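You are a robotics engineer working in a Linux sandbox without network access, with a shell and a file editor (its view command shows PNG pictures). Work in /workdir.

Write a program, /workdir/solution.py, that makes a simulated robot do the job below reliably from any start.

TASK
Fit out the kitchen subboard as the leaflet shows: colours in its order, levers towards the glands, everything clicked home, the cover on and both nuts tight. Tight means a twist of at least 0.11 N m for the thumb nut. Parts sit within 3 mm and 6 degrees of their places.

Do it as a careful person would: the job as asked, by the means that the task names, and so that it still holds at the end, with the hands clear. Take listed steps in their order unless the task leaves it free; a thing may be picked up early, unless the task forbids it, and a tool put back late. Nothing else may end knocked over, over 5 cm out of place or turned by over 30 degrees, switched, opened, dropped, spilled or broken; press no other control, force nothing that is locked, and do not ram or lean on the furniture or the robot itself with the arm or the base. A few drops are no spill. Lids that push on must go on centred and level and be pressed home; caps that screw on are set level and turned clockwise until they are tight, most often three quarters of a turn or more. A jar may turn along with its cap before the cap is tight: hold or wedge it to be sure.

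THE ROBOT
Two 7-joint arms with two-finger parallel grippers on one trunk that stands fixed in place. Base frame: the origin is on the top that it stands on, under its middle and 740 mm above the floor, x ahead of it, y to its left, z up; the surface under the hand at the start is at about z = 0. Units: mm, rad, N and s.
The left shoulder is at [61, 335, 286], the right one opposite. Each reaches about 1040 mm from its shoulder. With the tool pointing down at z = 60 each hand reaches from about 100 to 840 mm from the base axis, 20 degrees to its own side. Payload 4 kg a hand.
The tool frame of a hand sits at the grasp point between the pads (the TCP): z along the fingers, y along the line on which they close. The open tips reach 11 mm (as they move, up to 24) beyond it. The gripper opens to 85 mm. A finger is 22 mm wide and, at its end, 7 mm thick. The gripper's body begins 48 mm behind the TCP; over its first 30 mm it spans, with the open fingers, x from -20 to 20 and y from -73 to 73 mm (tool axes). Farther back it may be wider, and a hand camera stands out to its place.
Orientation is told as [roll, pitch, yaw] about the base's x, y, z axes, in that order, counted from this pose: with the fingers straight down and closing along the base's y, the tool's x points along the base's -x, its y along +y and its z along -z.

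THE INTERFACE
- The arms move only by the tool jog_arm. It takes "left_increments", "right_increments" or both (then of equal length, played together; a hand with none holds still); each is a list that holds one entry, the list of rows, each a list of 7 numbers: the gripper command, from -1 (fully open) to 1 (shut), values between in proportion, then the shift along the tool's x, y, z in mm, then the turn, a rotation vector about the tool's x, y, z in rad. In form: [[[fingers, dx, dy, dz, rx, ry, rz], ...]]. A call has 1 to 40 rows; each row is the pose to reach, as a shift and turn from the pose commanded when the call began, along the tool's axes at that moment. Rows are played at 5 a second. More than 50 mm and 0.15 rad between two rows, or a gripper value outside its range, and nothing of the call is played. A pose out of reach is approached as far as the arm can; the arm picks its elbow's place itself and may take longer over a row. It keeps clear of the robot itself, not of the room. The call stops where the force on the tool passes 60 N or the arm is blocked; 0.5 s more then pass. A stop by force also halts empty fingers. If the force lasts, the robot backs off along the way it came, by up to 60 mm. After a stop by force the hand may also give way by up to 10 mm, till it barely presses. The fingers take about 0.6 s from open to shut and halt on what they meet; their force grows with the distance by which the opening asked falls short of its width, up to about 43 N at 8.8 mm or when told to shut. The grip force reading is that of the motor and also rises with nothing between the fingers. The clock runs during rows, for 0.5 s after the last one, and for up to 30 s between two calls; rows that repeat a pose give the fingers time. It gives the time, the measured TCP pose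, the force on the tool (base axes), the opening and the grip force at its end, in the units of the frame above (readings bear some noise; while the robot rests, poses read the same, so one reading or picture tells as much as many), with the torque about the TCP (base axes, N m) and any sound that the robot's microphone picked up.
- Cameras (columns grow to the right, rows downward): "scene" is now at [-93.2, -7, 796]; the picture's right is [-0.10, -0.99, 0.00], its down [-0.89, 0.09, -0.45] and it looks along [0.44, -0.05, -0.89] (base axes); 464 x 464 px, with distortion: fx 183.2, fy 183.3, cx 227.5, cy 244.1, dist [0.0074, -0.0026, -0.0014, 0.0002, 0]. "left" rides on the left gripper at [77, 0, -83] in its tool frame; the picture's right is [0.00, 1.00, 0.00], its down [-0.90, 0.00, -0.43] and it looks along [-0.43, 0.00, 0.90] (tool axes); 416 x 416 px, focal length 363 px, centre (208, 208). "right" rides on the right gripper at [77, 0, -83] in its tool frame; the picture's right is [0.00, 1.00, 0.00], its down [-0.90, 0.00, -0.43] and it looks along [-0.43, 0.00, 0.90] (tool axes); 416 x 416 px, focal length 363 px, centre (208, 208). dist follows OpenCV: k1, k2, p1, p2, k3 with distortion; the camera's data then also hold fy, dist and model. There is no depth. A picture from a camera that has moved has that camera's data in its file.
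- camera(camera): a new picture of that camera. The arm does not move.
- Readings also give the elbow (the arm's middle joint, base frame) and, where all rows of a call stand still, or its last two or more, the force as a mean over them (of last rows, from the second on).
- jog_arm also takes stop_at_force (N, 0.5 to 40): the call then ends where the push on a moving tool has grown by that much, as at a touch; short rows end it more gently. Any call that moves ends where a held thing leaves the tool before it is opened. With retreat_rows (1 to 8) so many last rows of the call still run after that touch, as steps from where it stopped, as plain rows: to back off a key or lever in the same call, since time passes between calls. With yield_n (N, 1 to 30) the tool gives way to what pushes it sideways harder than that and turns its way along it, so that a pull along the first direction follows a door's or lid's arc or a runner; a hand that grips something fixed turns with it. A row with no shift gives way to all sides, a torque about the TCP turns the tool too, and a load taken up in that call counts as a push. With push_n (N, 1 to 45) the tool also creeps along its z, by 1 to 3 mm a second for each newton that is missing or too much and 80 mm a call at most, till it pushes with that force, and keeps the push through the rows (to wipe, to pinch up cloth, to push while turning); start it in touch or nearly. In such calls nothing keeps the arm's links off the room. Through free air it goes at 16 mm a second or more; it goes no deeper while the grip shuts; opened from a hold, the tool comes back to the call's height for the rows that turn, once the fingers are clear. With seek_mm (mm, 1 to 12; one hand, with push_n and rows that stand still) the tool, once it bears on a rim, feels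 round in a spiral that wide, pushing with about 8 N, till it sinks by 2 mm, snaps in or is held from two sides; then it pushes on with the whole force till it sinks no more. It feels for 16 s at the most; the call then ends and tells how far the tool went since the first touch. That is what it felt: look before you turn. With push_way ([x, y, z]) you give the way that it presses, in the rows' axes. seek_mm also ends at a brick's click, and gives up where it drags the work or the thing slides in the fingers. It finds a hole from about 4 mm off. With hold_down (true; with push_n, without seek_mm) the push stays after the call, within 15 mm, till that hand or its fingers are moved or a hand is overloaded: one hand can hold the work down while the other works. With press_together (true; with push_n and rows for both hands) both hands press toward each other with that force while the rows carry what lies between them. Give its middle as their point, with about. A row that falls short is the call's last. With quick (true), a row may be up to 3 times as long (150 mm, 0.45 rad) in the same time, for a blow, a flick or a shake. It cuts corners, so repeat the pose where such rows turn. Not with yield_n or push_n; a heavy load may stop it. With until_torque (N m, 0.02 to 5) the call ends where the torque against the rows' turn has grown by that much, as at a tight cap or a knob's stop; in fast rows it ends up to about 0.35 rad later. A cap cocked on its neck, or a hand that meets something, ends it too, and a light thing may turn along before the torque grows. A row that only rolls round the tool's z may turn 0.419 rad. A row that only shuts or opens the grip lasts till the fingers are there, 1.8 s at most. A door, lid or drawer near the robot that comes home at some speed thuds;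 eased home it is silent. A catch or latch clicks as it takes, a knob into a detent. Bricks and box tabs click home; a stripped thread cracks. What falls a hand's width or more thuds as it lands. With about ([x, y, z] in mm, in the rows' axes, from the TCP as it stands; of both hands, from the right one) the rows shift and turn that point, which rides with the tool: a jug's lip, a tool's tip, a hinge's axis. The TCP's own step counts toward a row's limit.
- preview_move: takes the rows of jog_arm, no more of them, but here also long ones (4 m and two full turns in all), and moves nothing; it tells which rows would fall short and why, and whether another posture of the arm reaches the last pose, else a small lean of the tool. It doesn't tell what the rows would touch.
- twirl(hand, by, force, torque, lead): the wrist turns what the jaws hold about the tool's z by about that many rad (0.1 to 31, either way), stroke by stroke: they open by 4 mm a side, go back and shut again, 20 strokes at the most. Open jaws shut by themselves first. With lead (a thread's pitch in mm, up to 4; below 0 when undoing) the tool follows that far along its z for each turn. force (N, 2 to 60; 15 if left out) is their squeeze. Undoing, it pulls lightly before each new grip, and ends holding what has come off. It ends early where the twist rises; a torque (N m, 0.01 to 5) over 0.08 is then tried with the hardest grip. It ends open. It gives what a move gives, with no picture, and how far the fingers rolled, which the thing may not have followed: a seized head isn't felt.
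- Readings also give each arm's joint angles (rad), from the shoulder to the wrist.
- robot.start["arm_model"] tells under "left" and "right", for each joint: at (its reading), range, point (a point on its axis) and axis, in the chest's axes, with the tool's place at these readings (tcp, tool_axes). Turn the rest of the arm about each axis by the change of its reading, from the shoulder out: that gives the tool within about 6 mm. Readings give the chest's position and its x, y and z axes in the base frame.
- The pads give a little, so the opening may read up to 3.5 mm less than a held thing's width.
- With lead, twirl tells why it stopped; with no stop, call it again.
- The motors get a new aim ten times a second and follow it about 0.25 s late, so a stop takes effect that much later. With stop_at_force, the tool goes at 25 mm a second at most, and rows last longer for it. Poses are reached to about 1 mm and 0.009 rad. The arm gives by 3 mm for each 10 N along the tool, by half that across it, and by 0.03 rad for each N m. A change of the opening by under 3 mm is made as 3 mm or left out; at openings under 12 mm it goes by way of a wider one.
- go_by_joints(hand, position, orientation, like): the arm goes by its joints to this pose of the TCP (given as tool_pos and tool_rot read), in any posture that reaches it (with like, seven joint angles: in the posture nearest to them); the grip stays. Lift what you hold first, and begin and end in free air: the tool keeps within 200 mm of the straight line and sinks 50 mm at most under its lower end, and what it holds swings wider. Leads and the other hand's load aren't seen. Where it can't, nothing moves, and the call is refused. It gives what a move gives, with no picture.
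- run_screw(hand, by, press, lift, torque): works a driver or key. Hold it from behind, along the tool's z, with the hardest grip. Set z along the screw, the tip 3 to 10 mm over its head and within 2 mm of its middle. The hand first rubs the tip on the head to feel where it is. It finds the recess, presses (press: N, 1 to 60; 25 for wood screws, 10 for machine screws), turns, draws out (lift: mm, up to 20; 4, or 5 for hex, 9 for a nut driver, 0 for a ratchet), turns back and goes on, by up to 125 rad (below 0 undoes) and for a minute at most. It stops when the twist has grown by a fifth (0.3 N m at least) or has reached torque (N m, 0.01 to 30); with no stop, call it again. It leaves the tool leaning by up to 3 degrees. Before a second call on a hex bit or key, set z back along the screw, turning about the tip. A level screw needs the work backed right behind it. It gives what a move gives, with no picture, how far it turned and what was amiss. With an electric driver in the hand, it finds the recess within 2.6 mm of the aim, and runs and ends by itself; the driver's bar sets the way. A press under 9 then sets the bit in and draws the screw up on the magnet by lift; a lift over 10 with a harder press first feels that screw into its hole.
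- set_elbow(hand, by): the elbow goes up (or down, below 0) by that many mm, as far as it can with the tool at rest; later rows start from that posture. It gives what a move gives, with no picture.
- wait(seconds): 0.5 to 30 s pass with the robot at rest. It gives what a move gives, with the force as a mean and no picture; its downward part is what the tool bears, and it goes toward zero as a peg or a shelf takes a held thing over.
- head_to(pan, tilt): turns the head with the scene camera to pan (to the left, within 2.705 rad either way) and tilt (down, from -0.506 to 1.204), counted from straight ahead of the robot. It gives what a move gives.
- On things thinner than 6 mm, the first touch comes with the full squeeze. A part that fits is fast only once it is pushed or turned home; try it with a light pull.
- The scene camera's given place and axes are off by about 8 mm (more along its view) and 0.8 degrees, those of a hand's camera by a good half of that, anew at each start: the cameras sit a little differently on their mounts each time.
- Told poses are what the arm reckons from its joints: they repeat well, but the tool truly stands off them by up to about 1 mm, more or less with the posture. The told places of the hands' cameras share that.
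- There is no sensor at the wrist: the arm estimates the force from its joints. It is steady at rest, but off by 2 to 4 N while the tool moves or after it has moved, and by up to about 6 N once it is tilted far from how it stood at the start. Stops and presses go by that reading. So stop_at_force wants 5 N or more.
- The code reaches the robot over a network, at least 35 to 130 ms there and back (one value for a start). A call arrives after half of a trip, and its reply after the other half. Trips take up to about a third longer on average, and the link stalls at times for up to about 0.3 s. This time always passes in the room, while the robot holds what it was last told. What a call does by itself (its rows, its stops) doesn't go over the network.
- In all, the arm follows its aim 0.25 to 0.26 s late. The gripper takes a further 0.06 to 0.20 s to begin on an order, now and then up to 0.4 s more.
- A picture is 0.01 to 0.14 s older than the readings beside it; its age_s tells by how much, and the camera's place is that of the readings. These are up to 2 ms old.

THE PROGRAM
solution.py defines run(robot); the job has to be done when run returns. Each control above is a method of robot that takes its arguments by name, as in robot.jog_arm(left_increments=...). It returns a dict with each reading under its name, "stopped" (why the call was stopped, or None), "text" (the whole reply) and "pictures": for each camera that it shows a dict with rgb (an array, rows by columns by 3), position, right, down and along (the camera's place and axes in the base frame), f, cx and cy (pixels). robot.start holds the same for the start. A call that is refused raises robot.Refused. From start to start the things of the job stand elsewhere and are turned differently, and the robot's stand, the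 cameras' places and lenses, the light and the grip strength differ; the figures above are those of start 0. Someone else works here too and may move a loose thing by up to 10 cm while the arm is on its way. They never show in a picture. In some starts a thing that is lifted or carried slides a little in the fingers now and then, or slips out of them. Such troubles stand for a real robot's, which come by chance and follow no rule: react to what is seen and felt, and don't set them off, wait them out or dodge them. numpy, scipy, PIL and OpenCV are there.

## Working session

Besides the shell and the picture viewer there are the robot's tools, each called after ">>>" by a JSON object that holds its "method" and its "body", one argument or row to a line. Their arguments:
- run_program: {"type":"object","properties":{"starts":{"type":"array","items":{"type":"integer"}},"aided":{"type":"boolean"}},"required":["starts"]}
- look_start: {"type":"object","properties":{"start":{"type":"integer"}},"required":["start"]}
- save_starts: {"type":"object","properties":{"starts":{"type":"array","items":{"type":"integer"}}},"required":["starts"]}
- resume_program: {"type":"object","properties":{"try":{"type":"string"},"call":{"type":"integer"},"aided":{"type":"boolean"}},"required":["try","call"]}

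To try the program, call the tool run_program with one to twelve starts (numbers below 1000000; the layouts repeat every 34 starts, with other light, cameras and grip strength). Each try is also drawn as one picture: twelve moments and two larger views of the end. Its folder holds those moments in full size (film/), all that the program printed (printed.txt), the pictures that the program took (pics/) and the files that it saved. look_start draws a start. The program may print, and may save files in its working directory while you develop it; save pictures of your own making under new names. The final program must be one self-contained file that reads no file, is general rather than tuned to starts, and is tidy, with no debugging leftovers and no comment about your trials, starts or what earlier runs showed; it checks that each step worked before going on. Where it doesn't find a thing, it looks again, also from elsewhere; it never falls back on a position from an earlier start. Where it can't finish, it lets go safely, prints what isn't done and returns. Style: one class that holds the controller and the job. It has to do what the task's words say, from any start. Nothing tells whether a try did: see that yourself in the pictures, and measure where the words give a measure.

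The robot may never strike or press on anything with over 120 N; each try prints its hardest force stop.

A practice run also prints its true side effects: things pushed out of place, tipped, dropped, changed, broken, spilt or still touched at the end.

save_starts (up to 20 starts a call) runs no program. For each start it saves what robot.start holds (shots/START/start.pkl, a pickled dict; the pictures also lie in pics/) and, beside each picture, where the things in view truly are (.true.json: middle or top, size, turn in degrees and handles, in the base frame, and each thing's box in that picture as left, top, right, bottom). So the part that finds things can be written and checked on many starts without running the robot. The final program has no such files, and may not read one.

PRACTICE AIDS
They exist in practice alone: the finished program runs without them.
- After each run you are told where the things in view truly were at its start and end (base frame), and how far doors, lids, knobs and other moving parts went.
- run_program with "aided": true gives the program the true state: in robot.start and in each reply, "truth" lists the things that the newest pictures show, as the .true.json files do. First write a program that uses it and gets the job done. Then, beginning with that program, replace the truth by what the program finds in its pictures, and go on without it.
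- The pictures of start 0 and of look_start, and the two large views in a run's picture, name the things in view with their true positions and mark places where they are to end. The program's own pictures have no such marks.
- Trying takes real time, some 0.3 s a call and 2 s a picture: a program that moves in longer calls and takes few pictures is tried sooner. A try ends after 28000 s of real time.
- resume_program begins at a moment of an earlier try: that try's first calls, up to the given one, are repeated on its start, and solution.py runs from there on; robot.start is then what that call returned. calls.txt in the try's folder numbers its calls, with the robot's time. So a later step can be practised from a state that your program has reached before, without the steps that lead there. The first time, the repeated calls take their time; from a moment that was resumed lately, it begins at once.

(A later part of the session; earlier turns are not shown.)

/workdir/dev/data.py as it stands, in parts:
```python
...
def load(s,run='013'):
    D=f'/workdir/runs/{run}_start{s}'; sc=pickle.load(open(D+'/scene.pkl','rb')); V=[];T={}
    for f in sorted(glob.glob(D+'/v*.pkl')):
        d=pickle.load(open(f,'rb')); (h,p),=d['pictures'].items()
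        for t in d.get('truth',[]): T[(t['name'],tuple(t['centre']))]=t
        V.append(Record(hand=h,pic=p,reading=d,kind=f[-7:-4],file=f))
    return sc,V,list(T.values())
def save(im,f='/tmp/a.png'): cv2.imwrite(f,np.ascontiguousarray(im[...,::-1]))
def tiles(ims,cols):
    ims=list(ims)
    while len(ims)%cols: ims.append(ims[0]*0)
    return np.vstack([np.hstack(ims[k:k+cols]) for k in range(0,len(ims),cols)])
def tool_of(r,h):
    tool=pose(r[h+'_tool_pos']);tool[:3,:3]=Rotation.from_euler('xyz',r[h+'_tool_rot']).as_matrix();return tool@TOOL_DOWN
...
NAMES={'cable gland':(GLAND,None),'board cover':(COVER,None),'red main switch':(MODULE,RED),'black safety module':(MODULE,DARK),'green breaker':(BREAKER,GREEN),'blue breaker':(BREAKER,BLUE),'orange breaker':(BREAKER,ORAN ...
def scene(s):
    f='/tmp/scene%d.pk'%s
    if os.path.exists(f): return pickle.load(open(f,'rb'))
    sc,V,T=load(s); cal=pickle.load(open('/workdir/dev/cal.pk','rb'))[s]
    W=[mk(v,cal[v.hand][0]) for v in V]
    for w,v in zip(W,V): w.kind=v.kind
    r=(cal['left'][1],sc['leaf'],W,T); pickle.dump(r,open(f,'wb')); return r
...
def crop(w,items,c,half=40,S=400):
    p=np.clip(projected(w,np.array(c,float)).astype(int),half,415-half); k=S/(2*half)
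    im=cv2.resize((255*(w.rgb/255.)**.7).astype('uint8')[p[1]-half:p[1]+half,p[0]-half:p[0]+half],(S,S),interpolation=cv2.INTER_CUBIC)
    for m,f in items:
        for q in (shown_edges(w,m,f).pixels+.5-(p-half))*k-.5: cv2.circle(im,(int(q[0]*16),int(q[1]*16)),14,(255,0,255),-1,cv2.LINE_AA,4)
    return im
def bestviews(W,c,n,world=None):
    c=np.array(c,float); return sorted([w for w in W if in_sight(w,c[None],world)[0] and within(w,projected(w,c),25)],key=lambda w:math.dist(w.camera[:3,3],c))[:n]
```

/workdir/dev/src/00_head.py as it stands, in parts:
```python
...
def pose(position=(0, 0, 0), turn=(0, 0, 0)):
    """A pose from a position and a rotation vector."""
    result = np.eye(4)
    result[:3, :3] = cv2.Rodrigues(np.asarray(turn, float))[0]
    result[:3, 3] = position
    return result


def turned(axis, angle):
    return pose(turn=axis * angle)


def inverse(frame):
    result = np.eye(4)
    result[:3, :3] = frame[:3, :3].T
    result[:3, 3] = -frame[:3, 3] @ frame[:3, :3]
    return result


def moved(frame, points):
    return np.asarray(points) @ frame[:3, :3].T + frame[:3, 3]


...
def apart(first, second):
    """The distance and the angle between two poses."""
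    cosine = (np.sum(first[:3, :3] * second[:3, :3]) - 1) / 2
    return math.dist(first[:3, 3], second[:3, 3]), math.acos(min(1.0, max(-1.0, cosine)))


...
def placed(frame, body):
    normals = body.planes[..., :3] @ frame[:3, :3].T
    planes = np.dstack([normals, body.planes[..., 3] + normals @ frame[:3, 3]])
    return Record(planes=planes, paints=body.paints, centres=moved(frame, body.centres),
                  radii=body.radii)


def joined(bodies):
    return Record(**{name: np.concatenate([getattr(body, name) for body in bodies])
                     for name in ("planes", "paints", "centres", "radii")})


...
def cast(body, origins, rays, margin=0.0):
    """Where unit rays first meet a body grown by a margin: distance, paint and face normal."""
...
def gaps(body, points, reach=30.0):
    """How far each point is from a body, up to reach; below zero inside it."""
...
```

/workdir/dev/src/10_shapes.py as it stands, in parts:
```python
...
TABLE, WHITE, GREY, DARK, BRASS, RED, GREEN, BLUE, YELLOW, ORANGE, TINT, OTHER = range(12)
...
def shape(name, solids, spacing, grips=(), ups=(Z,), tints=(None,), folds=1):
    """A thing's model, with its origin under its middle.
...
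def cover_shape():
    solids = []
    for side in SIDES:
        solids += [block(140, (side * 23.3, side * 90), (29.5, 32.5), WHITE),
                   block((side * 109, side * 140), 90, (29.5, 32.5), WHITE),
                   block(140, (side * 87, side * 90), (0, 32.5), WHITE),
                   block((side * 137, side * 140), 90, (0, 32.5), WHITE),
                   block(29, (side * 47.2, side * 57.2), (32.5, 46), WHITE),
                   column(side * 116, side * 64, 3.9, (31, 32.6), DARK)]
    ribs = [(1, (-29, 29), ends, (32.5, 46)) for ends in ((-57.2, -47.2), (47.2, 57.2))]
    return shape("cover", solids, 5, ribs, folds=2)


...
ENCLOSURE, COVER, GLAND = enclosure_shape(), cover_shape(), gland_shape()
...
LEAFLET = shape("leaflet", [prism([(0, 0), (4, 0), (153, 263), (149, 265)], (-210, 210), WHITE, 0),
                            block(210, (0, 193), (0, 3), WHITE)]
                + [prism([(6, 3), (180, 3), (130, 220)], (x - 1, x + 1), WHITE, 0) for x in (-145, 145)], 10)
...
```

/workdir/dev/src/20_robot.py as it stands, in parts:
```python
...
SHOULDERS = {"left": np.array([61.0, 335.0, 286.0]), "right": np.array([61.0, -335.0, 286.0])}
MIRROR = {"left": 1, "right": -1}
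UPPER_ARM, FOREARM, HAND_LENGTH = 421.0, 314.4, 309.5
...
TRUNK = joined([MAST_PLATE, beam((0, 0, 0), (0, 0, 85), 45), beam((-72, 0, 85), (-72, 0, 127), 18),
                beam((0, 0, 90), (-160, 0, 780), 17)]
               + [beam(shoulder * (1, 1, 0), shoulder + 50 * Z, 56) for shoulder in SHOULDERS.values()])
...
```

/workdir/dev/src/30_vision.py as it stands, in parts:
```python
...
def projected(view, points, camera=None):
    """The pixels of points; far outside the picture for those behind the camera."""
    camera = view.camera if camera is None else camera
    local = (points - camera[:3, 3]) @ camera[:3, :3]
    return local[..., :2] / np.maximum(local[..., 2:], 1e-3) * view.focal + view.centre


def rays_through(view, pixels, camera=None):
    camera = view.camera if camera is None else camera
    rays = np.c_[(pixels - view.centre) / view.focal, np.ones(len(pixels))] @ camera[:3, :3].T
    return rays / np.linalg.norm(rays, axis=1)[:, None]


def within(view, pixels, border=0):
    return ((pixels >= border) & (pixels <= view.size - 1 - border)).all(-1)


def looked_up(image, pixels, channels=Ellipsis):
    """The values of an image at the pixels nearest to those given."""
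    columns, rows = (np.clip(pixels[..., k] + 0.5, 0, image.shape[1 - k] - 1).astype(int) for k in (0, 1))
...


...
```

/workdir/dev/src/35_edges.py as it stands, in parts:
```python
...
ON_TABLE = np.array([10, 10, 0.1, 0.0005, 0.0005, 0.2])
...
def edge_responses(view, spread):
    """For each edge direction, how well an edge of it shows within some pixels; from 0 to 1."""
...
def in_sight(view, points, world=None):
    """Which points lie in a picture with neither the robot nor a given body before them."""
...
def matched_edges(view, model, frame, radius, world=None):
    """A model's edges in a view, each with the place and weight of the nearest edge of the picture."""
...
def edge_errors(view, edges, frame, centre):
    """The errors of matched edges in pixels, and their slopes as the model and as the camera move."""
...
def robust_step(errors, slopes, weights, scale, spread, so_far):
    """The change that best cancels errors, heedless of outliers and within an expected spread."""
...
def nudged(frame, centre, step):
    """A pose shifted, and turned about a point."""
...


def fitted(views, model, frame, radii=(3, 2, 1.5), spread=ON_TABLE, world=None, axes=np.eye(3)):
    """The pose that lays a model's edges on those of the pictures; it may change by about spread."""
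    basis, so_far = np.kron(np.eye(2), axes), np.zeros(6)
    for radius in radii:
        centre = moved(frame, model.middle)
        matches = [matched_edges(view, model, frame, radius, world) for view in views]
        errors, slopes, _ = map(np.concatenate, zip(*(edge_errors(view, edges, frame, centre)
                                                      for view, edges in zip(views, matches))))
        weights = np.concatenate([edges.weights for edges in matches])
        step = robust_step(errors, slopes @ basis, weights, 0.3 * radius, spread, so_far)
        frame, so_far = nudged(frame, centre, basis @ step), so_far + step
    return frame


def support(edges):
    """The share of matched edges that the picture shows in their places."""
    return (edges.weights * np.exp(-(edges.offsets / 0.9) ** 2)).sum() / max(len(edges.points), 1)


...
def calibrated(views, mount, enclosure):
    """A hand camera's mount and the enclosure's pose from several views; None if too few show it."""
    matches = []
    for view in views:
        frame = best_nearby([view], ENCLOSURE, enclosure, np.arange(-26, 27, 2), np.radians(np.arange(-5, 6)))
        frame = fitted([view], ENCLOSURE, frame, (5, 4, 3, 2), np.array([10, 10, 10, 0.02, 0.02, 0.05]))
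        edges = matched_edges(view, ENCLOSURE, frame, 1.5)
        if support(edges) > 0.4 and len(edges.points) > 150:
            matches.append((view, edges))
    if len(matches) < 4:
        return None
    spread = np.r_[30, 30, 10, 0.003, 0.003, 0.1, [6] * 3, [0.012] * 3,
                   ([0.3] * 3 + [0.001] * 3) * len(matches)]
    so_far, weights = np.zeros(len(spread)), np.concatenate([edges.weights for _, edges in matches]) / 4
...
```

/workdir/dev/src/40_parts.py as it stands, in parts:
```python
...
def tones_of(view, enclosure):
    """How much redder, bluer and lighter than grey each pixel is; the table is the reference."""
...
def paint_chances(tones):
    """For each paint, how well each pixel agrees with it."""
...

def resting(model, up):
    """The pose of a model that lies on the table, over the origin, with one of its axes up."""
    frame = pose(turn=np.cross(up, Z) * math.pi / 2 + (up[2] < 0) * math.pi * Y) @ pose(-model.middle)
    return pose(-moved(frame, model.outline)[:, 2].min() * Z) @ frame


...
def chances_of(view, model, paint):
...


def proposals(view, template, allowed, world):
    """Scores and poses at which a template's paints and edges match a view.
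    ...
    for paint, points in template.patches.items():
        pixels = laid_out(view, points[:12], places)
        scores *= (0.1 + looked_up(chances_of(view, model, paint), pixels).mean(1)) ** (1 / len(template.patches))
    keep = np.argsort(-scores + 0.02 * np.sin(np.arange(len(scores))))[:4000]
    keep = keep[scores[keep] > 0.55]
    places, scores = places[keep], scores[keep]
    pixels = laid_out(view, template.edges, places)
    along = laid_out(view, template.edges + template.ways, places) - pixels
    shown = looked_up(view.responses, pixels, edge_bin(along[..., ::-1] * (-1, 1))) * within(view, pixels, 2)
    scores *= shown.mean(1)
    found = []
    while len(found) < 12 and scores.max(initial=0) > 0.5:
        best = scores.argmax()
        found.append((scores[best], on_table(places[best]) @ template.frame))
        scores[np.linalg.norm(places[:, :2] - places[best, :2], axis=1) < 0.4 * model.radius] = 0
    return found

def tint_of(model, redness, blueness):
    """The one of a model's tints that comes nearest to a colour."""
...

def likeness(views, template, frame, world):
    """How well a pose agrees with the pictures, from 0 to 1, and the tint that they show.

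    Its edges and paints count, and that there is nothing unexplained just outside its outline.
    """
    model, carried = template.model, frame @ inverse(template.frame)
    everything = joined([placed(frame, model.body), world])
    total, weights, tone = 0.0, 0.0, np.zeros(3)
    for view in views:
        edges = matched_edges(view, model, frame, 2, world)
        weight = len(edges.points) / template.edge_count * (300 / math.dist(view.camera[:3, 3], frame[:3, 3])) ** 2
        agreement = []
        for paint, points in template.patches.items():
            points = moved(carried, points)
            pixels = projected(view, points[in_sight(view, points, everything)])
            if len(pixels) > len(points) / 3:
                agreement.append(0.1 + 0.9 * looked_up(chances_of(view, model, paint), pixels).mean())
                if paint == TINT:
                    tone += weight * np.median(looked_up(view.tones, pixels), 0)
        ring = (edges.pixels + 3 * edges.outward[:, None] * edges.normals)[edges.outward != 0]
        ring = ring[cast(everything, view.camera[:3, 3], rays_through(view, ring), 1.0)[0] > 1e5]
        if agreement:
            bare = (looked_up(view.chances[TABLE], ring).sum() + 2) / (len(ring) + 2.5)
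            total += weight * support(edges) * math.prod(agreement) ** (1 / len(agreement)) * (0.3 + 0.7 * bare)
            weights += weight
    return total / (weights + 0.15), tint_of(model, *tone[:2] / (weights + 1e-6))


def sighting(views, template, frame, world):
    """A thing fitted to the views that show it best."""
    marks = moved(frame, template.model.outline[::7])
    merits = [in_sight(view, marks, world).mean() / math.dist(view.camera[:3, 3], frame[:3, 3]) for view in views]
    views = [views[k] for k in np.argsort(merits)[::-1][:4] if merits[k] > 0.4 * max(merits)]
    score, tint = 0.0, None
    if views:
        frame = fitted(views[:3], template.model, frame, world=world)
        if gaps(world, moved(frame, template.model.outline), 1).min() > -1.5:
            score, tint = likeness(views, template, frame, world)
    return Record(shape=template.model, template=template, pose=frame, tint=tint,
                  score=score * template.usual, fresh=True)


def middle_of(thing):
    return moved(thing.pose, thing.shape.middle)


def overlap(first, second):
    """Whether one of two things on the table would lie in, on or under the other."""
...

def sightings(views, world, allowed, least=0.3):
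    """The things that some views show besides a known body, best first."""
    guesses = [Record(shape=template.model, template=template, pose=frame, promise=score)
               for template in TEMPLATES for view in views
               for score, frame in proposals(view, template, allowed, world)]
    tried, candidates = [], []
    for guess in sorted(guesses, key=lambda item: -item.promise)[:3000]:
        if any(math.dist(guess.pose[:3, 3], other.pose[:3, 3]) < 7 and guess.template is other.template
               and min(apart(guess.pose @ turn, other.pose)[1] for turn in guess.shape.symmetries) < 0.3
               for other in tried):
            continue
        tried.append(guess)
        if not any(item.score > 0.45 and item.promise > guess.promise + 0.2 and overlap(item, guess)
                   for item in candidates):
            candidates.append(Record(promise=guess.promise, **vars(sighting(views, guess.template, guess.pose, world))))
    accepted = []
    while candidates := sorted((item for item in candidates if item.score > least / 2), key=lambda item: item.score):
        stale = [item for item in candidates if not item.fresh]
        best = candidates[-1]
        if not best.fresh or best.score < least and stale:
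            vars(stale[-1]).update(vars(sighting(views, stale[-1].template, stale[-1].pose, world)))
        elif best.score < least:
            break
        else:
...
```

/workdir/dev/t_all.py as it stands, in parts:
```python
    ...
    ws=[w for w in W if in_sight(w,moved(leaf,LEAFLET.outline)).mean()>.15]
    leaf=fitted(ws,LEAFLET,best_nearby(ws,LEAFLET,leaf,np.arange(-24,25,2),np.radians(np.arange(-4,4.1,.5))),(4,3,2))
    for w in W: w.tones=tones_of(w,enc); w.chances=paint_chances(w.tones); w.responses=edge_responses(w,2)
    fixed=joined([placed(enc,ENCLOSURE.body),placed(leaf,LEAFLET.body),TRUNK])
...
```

View /tmp/a.png

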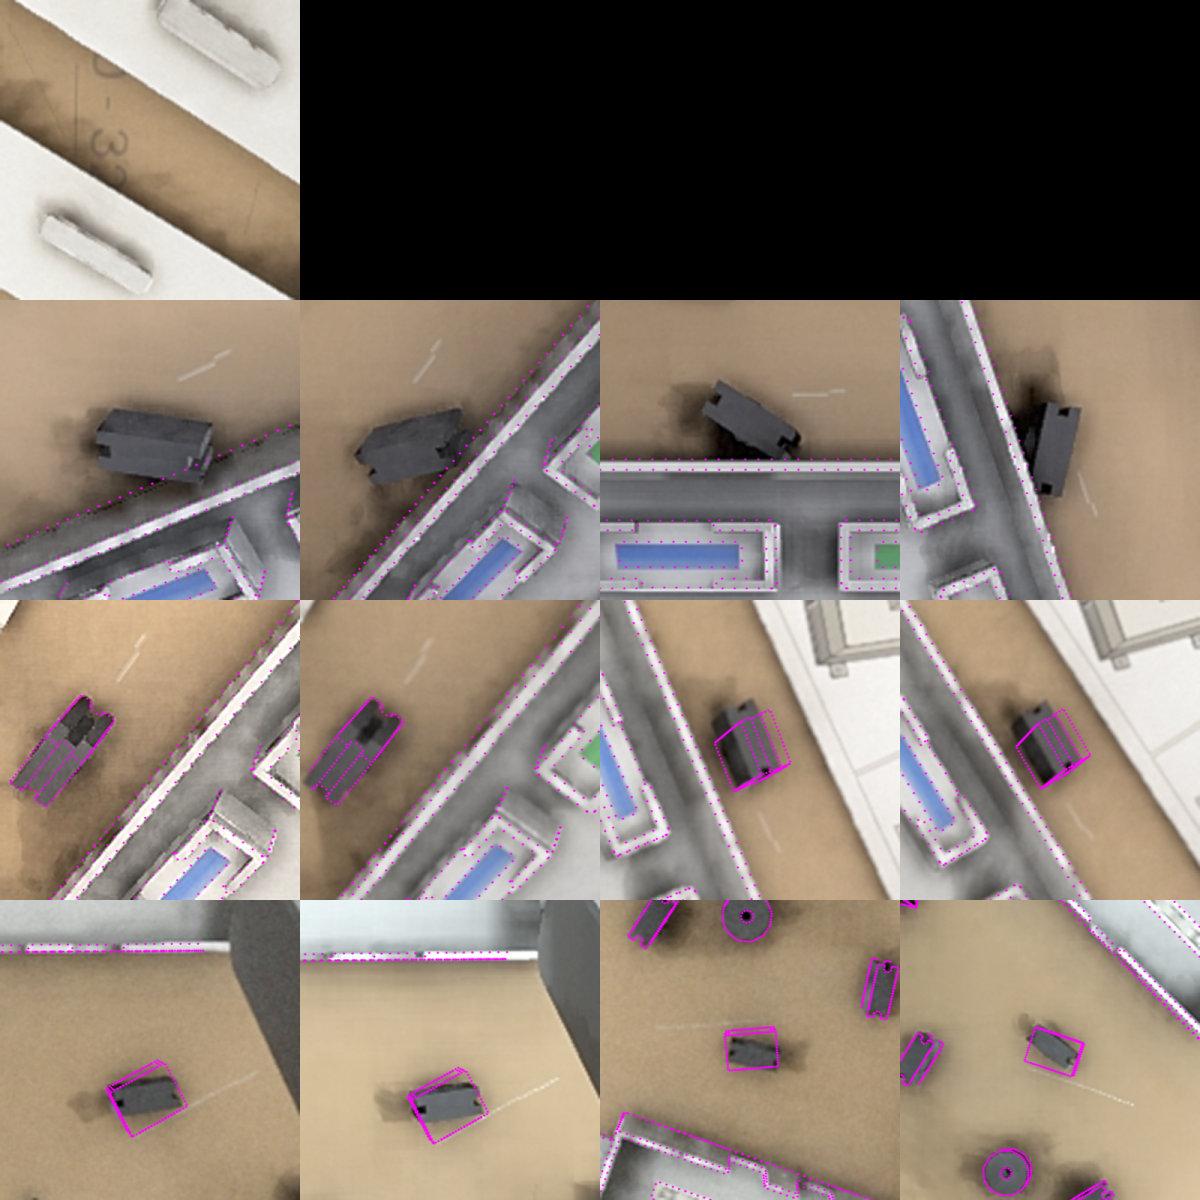

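```bash
cd /workdir/dev; python3 - <<'E'
p='/workdir/dev/src/35_edges.py';s=open(p).read()
a=s.index("def fitted"); b=s.index("def support")
s=s[:a]+'''def fitted(views, model, frame, reaches=(3.5, 2, 1.2, 0.6), spread=ON_TABLE, world=None, axes=np.eye(3)):
    """The pose that lays a model's edges on those of the pictures, sought within shrinking reaches.

    spread: how readily it may shift along and turn about the given axes.
    """
    basis, so_far = np.kron(np.eye(2), axes), np.zeros(6)
    for reach in reaches:
        centre, parts = moved(frame, model.middle), []
        for view in views:
            radius = round(max(1.5, reach * view.focal[0] / math.dist(view.camera[:3, 3], centre)) * 2) / 2
            edges = matched_edges(view, model, frame, radius, world)
            parts.append((*edge_errors(view, edges, frame, centre)[:2], edges.weights,
                          np.full(len(edges.points), 0.3 * radius)))
        errors, slopes, weights, scales = map(np.concatenate, zip(*parts))
        step = robust_step(errors, slopes @ basis, weights, scales, spread, so_far)
        frame, so_far = nudged(frame, centre, basis @ step), so_far + step
    return frame


'''+s[b:]
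s=s.replace("frame, (5, 4, 3, 2), np.array","frame, (4, 3, 2, 1), np.array")
open(p,'w').write(s)
p='/workdir/dev/src/40_parts.py';s=open(p).read()
s=s.replace('''def resting(model''','''def prepare(view, enclosure):
    """Adds the maps that matching needs to a view; what it doesn't show counts as undecided."""
    hidden = view.robot < view.camera[2, 3] - 80
    hidden[[0, -1]] = hidden[:, [0, -1]] = True
    view.tones = tones_of(view, enclosure)
    view.chances = {paint: np.where(hidden, 0.5, chance) for paint, chance in paint_chances(view.tones).items()}
    view.responses = edge_responses(view, round(max(2, 2 * view.focal[0] / view.camera[2, 3])))
    view.responses[hidden] = 0.5


def resting(model''')
s=s.replace(" * within(view, pixels, 2)","")
a=s.index("def likeness("); b=s.index("def middle_of")
s=s[:a]+'''def likeness(views, template, frame, world):
    """How well a pose agrees with the pictures, from 0 to 1, and the tint that they show.

    Its edges and paints count, that there is nothing unexplained just outside its outline, and
    that no picture shows the bare table in its place.
    """
    model, carried = template.model, frame @ inverse(template.frame)
    everything = joined([placed(frame, model.body), world])
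    total, weights, missing, tone = 0.0, 0.0, 0.0, np.zeros(3)
    for view in views:
        tops = {paint: moved(carried, points) for paint, points in template.patches.items()}
        tops = {paint: projected(view, points[in_sight(view, points, everything)]) for paint, points in tops.items()}
        tops = {paint: pixels for paint, pixels in tops.items() if len(pixels) > len(template.patches[paint]) / 4}
        if not tops:
            continue
        edges = matched_edges(view, model, frame, 2, world)
        weight = len(edges.points) / template.edge_count * 300 / math.dist(view.camera[:3, 3], frame[:3, 3])
        agreement = math.prod(0.1 + 0.9 * looked_up(chances_of(view, model, paint), pixels).mean()
                              for paint, pixels in tops.items()) ** (1 / len(tops))
        ring = (edges.pixels + 3 * edges.outward[:, None] * edges.normals)[edges.outward != 0]
        ring = ring[cast(everything, view.camera[:3, 3], rays_through(view, ring), 1.0)[0] > 1e5]
        bare = (looked_up(view.chances[TABLE], ring).sum() + 2) / (len(ring) + 2.5)
        total += weight * support(edges) * agreement * (0.3 + 0.7 * bare)
        weights += weight
        missing = max(missing, looked_up(view.chances[TABLE], np.vstack(list(tops.values()))).mean())
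        if TINT in tops:
            tone += weight * np.median(looked_up(view.tones, tops[TINT]), 0)
    return total / (weights + 0.15) * min(1, 1.15 - missing), tint_of(model, *tone[:2] / (weights + 1e-6))


def sighting(views, template, frame, world):
    """A thing fitted to the views that show it best."""
    marks = moved(frame @ inverse(template.frame), np.vstack([points[:8] for points in template.patches.values()]))
    rays = [view.camera[:3, 3] - marks.mean(0) for view in views]
    merits = [in_sight(view, marks, world).mean() * ray[2] / (ray @ ray) for view, ray in zip(views, rays)]
    views = [views[k] for k in np.argsort(merits)[::-1][:5] if merits[k] > 0.25 * max(merits)]
    score, tint = 0.0, None
    if views:
        frame = fitted(views[:3], template.model, frame, world=world)
        if gaps(world, moved(frame, template.model.outline), 1).min() > -1.5:
            score, tint = likeness(views, template, frame, world)
    return Record(shape=template.model, template=template, pose=frame, tint=tint,
                  score=score * template.usual, fresh=True)


'''+s[b:]
a=s.index("def sightings("); b=s.index("    accepted = []")
s=s[:a]+'''def alike(first, second, distance):
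    """Whether two guesses are much the same."""
    return (first.template is second.template and math.dist(first.pose[:3, 3], second.pose[:3, 3]) < distance
            and min(apart(first.pose @ turn, second.pose)[1] for turn in first.shape.symmetries) < 0.2)


def sightings(views, world, allowed, least=0.3):
    """The things that some views show besides a known body, best first."""
    guesses = [Record(shape=template.model, template=template, pose=frame, promise=score * template.usual)
               for template in TEMPLATES for view in views
               for score, frame in proposals(view, template, allowed, world)]
    tried, candidates = [], []
    for guess in sorted(guesses, key=lambda item: -item.promise):
        sure = [item for item in candidates if item.score > 0.4]
        if len(tried) < 600 and not any(alike(guess, other, 4) for other in tried) and not any(
                alike(guess, item, 9) or item.promise > guess.promise + 0.2 and overlap(item, guess) for item in sure):
            tried.append(guess)
            candidates.append(Record(promise=guess.promise, **vars(sighting(views, guess.template, guess.pose, world))))
'''+s[b:]
open(p,'w').write(s)
p='/workdir/dev/t_all.py';s=open(p).read()
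s=s.replace("w.tones=tones_of(w,enc); w.chances=paint_chances(w.tones); w.responses=edge_responses(w,2)","prepare(w,enc)").replace("(4,3,2))","(6,4,2))")
open(p,'w').write(s)
E
export OMP_NUM_THREADS=1 OPENBLAS_NUM_THREADS=1; timeout 570 python3 t_all.py 5 1 2 6 8 10 > /tmp/o1 2>&1 & timeout 570 python3 t_all.py 9 12 13 15 17 18 >/tmp/o2 2>&1; wait; cat /tmp/o1 /tmp/o2
```

```text
start 5 20 3 42
   bar6y:0.63? bar7y:0.62 break7:0.64 break6:0.62 break8:0.60 break7:0.60 break8:0.59 break7:0.58 break9:0.57 break6:0.54 end bx:0.62 gland:0.71 gland:0.66 gland:0.64 gland:0.62 modul5x:0.68 modul3x:0.67 thumb:0.59? thumb:0.47? thumb:0.20?[267.  46.   8.]
   missed [('board cover', [449.0, -522.0, 23.0])]
start 1 18 2 37
   bar6y:0.68? bar7y:0.67? break7:0.62 break8:0.61 break6:0.61 break6:0.59 break7:0.56 break9:0.55 break8:0.50 end bx:0.55 gland:0.67 gland:0.55 gland:0.52 gland:0.44 modul5x:0.73 modul3x:0.51 thumb:0.54? thumb:0.52?
   missed [('board cover', [291.0, -455.0, 23.0]), ('blue breaker', [424.0, 121.0, 38.0])]
start 2 19 2 52
   bar6y:0.65? bar7y:0.48 break8:0.60 break7:0.54 break6:0.52 break9:0.52 break6:0.51 break8:0.51 break7:0.45 end bx:0.58 end b:0.21?[207. 244.  17.] gland:0.58 gland:0.53 gland:0.52 gland:0.46 modul3x:0.71 modul5x:0.65 thumb:0.55? thumb:0.49?
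   missed [('board cover', [238.0, -529.0, 23.0]), ('blue breaker', [192.0, 251.0, 38.0])]
start 6 19 5 51
   bar6y:0.58 bar7y:0.54 break7:0.55 break7:0.55 break7:0.52 break9:0.51 break6:0.51 break8:0.51 break6:0.51 break8:0.48 cover:0.59 end bx:0.60 gland:0.53 gland:0.50 gland:0.50 gland:0.49 modul5x:0.65 thumb:0.52? thumb:0.46
   missed [('black safety module', [415.0, 240.0, 18.0])]
start 8 23 2 46
   bar6y:0.63 bar7y:0.55 break8:0.57 break8:0.56 break7:0.52 break7:0.52 break7:0.50 break9:0.49 break6:0.49 break6:0.48 end bx:0.63 end b:0.24?[420. 114.  17.] gland:0.58 gland:0.57 gland:0.52 gland:0.51 gland:0.25?[381. 340.  10.] glandy:0.22?[264. 347.   5.] gland:0.22?[336. 341.  10.] modul5x:0.63 modul3x:0.60 thumb:0.61 thumb:0.53?
   missed [('board cover', [385.0, -204.0, 23.0])]
start 10 18 2 45
   bar6y:0.51? bar7y:0.50? break6:0.54 break7:0.54 break6:0.53 break7:0.53 break9:0.52 break7:0.51 break8:0.48 break9y:0.21?[97. 65. 43.] end bx:0.57 gland:0.60 gland:0.51 gland:0.50 modul5x:0.58 modul3x:0.57 thumb:0.51? thumb:0.42?
   missed [('cable gland', [-34.0, 69.0, 10.0]), ('board cover', [232.0, -560.0, 23.0]), ('yellow breaker', [65.0, 78.0, 38.0])]
start 9 19 2 42
   bar7y:0.79 bar6y:0.68 break8:0.64 break7:0.64 break6:0.64 break9:0.57 break6:0.49 break8:0.48 break7:0.44 break7:0.41 end bx:0.62 gland:0.55[1.8] gland:0.54 gland:0.51 gland:0.42 modul3x:0.70 modul5x:0.69 thumb:0.50? thumb:0.45?
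   missed [('board cover', [259.0, -718.0, 23.0])]
start 12 24 2 40
   bar6y:0.61 bar7y:0.59 break6:0.66 break7:0.62 break8:0.61 break6:0.60 break9:0.59 break8:0.58 break7:0.57 break7:0.54 cover:0.45 end bx:0.54[1.8] end b:0.23?[534. 525.  17.] gland:0.61 gland:0.56 gland:0.54 gland:0.50 gland:0.31?[360. 440.  10.] gland:0.29?[271. 440.  10.] gland:0.27?[387. 440.  10.] modul3x:0.72 modul5x:0.68 thumb:0.53 thumb:0.45
   missed []
start 13 20 2 61
   bar6y:0.70 bar7y:0.66 break6:0.60 break7:0.60 break8:0.60 break7:0.59 break6:0.58 break8:0.55 break9:0.55 break7:0.55 cover:0.58 end bx:0.62 gland:0.65 gland:0.61 gland:0.57 gland:0.45[4.3] modul5x:0.67 modul3x:0.67 thumb:0.57 thumb:0.56
   missed []
start 15 21 2 49
   bar6y:0.60? bar7y:0.51? break7:0.57 break6:0.54 break7:0.54 break7:0.53 break8:0.51 break8:0.51 break6:0.51 break9:0.48 cover:0.50 end bx:0.56 gland:0.66 gland:0.64 gland:0.59 gland:0.55 glandx:0.22?[264.  41.  14.] modul5x:0.63 modul3x:0.58 thumb:0.59? thumb:0.50?
   missed []
start 17 20 2 48
   bar6y:0.62? bar7y:0.54? break7:0.53 break6:0.52 break7:0.51 break8:0.49 break8:0.48 break9:0.48 break7:0.47 break6:0.47 cover:0.59 end bx:0.48 gland:0.53 gland:0.46 gland:0.45 gland:0.44 modul5x:0.60 modul3x:0.53 thumb:0.48? thumb:0.48?
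   missed []
start 18 20 2 42
   bar6y:0.71 bar7y:0.64 break8:0.65 break7:0.61 break6:0.56 break7:0.54 break8:0.52 break6:0.51 break9:0.49 break7:0.46 cover:0.50 end bx:0.62 gland:0.55 gland:0.54 gland:0.39[ 90. -82.  10.] gland:0.38[ 435. -117.   10.] modul5x:0.66 modul3x:0.43 thumb:0.46? thumb:0.44?
   missed []
```

```bash
cd /workdir/dev; sed -i 's/3.9, (31, 32.6), DARK)/3.9, (31, 32.6), OTHER)/' src/10_shapes.py; cat > t_one.py <<'E'
from data import *
ims=[]
for s,c in eval(sys.argv[1]):
    _,_,W,T=scene(s); enc,leaf,A=pickle.load(open('layout%d.pk'%s,'rb')); c=np.array(c,float)
    W=[w for w in W if within(w,projected(w,c),-60)]
    for w in W: prepare(w,enc)
    world=joined([placed(enc,ENCLOSURE.body),placed(leaf,LEAFLET.body),TRUNK])
    tt=[t for t in T if math.dist(t['centre'][:2],c[:2])<20]; m=NAMES[tt[0]['name']][0]; print(tt,len(W))
    G=sorted([(sc,i,t,f) for t in TEMPLATES if t.model is m for i,w in enumerate(W) for sc,f in proposals(w,t,lambda p:np.linalg.norm(p[:,:2]-c[:2],axis=1)<m.radius,world)],key=lambda g:-g[0])
    R=[]
    for sc,i,t,f in G[:7]:
        r=sighting(W,t,f,world); R.append(r); print('  ',round(sc,2),i,t.frame[2,:3],moved(f,m.middle),round(math.degrees(math.atan2(f[1,0],f[0,0]))),'->',round(r.score,2),middle_of(r),round(math.degrees(math.atan2(r.pose[1,0],r.pose[0,0]))),r.tint)
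    best=max(R,key=lambda r:r.score) if R else None
    r=[crop(w,[(m,best.pose)] if R else [],c,int(sys.argv[2]),300) for w in bestviews(W,c,5)]; ims+=r+[np.zeros((300,300,3),'uint8')]*(5-len(r))
save(tiles(ims,5))
E
python3 t_one.py "[(6,(415,240,30)),(1,(424,121,60)),(5,(449,-522,30)),(8,(385,-204,30))]" 100 | cut -c1-200;python3 - <<'E'
import sys;sys.path.insert(0,'/workdir/dev')
from data import *
print([(t['centre'],t['yaw']) for t in scene(13)[3] if t['name']=='cable gland'])
enc,leaf,A=pickle.load(open('/workdir/dev/layout13.pk','rb'));print([(f[:3,3]) for n,t,f,s in A if n=='gland'])
E
```

```text
[{'name': 'black safety module', 'centre': [415.0, 240.0, 18.0], 'size': [36.0, 85.0, 76.0], 'yaw': 87.0, 'tilt': 90, 'foot_top_z': [0.0, 36.0]}] 4
   0.6 0 [-1.  0.  0.] [414.5  239.53  17.75] 86 -> 0.19 [415.43 239.6   17.79] 131 3
   0.59 2 [-1.  0.  0.] [416.81 236.78  17.75] 86 -> 0.19 [415.44 239.6   17.79] 129 3
   0.55 0 [1. 0. 0.] [415.98 236.92  17.75] -91 -> 0.57 [415.44 239.6   17.79] -49 3
   0.54 2 [1. 0. 0.] [414.14 236.42  17.75] -96 -> 0.56 [415.41 239.45  17.79] -55 3
   0.5 2 [ 0. -1.  0.] [426.93 204.77  42.5 ] -96 -> 0.02 [427.19 205.68  42.51] -96 3
[{'name': 'blue breaker', 'centre': [424.0, 121.0, 38.0], 'size': [18.0, 85.0, 76.0], 'yaw': -94.0, 'tilt': 0, 'foot_top_z': [0.0, 76.0]}] 12
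   0.68 1 [1. 0. 0.] [431.28 134.21   8.75] -102 -> 0.11 [430.24 135.23   8.75] 172 9
   0.66 1 [-1.  0.  0.] [435.17 138.76   8.75] 65 -> 0.08 [434.51 137.93   8.75] 67 9
   0.56 10 [-1.  0.  0.] [447.71 132.16   8.75] -112 -> 0.0 [448.57 130.65   8.75] -117 9
   0.56 10 [1. 0. 0.] [436.84 137.12   8.75] 50 -> 0.01 [435.61 137.94   8.75] -58 9
   0.54 10 [ 0. -1.  0.] [445.58 190.62  42.5 ] 179 -> 0.0 [445.97 191.94  42.51] 177 9
   0.52 10 [-1.  0.  0.] [412.14 132.2    8.75] -47 -> 0.0 [412.93 132.17   8.75] 31 9
   0.51 9 [ 0. -1.  0.] [455.41 142.55  42.5 ] 149 -> 0.02 [455.55 143.52  42.5 ] 149 7
[{'name': 'board cover', 'centre': [449.0, -522.0, 23.0], 'size': [280.0, 180.0, 46.0], 'yaw': 109.0, 'tilt': 0, 'foot_top_z': [0.0, 46.0]}] 10
   0.96 3 [0. 0. 1.] [ 446.71 -524.51   23.  ] 109 -> 0.73 [ 447.88 -521.88   23.21] 109 None
   0.83 5 [0. 0. 1.] [ 448.12 -525.79   23.  ] 109 -> 0.73 [ 447.88 -521.88   23.21] 109 None
   0.79 2 [0. 0. 1.] [ 448.64 -524.51   23.  ] 109 -> 0.73 [ 447.88 -521.88   23.21] 109 None
   0.55 1 [0. 0. 1.] [ 457.69 -521.36   23.  ] 114 -> 0.11 [ 455.77 -520.72   22.99] 113 None
[{'name': 'board cover', 'centre': [385.0, -204.0, 23.0], 'size': [280.0, 180.0, 46.0], 'yaw': 150.0, 'tilt': 0, 'foot_top_z': [0.0, 46.0]}] 7
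   0.8 0 [0. 0. 1.] [ 386.47 -204.12   23.  ] 150 -> 0.53 [ 385.02 -203.93   23.03] 150 None
[([158.0, 380.0, 10.0], 136.0), ([200.0, 384.0, 10.0], 123.0), ([158.0, 262.0, 10.0], -51.0), ([226.0, 126.0, 10.0], 87.0)]
[array([158.25, 262.38,  -0.04]), array([199.87, 384.52,  -0.06]), array([157.72, 380.03,  -0.04]), array([226.53, 130.28,   0.03])]
```

View /tmp/a.png

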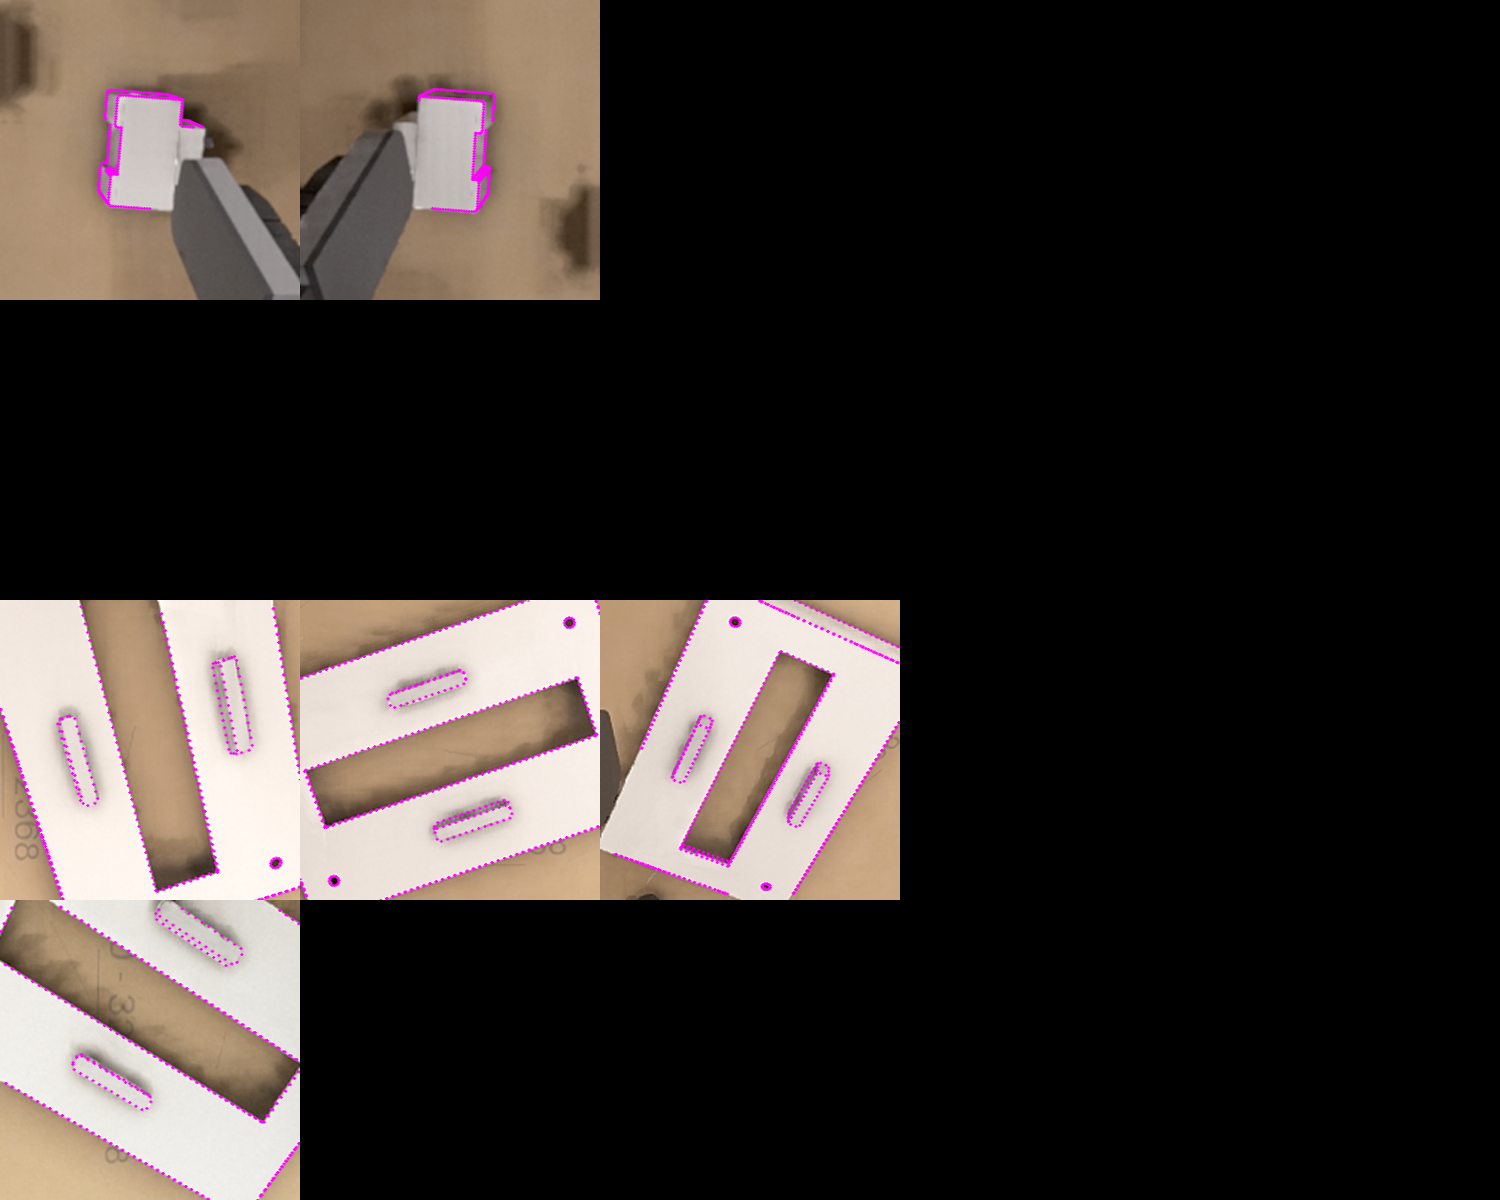

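```bash
cd /workdir/dev
python3 - <<'E'
import sys;sys.path.insert(0,'/workdir/dev')
from data import *
def fk(hand,q,s3):
    s=MIRROR[hand]; f=pose(SHOULDERS[hand])@turned(Z,-s*q[0])@turned(Y,q[1])@pose(UPPER_ARM*Z); el=f[:3,3]
    f=f@turned(Z,s3*s*q[2])@turned(Y,q[3])@pose(FOREARM*Z)@turned(Z,s*q[4])@turned(Y,q[5])@turned(Z,s*q[6]-math.pi)@pose(HAND_LENGTH*Z)
    return f,el
for s3 in(1,-1):
    E=[]
    for s in(1,2,17):
        for v in load(s)[1]:
            f,el=fk(v.hand,v.reading[v.hand+'_joint angles'],s3); E.append((*apart(f,tool_of(v.reading,v.hand)),math.dist(el,v.reading[v.hand+'_elbow'])))
    print(s3,np.median(E,0),np.max(E,0))
E
grep -n "preview" -r /workdir/dev/*.py /workdir/runs/*/calls.txt | head -3; grep -n "def " base.py
```

```text
1 [9.29 0.   6.23] [25.35  0.   20.75]
-1 [425.42   1.16   6.23] [926.06   3.12  20.75]
5:def rpy2R(r): return Rot.from_euler('xyz',r).as_matrix()@R0
6:def R2rpy(R): return Rot.from_matrix(R@R0).as_euler('xyz')
7:def Rz(a): return Rot.from_euler('z',a).as_matrix()
8:def Ry(a): return Rot.from_euler('y',a).as_matrix()
9:def Rx(a): return Rot.from_euler('x',a).as_matrix()
10:def rv(w): return cv2.Rodrigues(np.asarray(w,float))[0]
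11:def lg(R): return Rot.from_matrix(R).as_rotvec()
13:def lookat(target,dist,az,off):
19:    def __init__(s,start,h):
24:    def fk(s,q):
30:    def ik(s,p,R,q,n=80):
40:    def posture(s,p,R):
52:    def __init__(s,robot):
58:    def pose(s,h): return np.array(s.last[h+'_tool_pos'],float), rpy2R(s.last[h+'_tool_rot'])
59:    def rep(s,w,h,p,R):
62:    def go(s,h,p,R,g=None,step=45,rstep=.14,hold=1,**kw):
72:    def jgo(s,h,p,R):
79:    def pic(s,c,name):
83:    def view(s,h,name,target,dist,az,off,safe=230):
```

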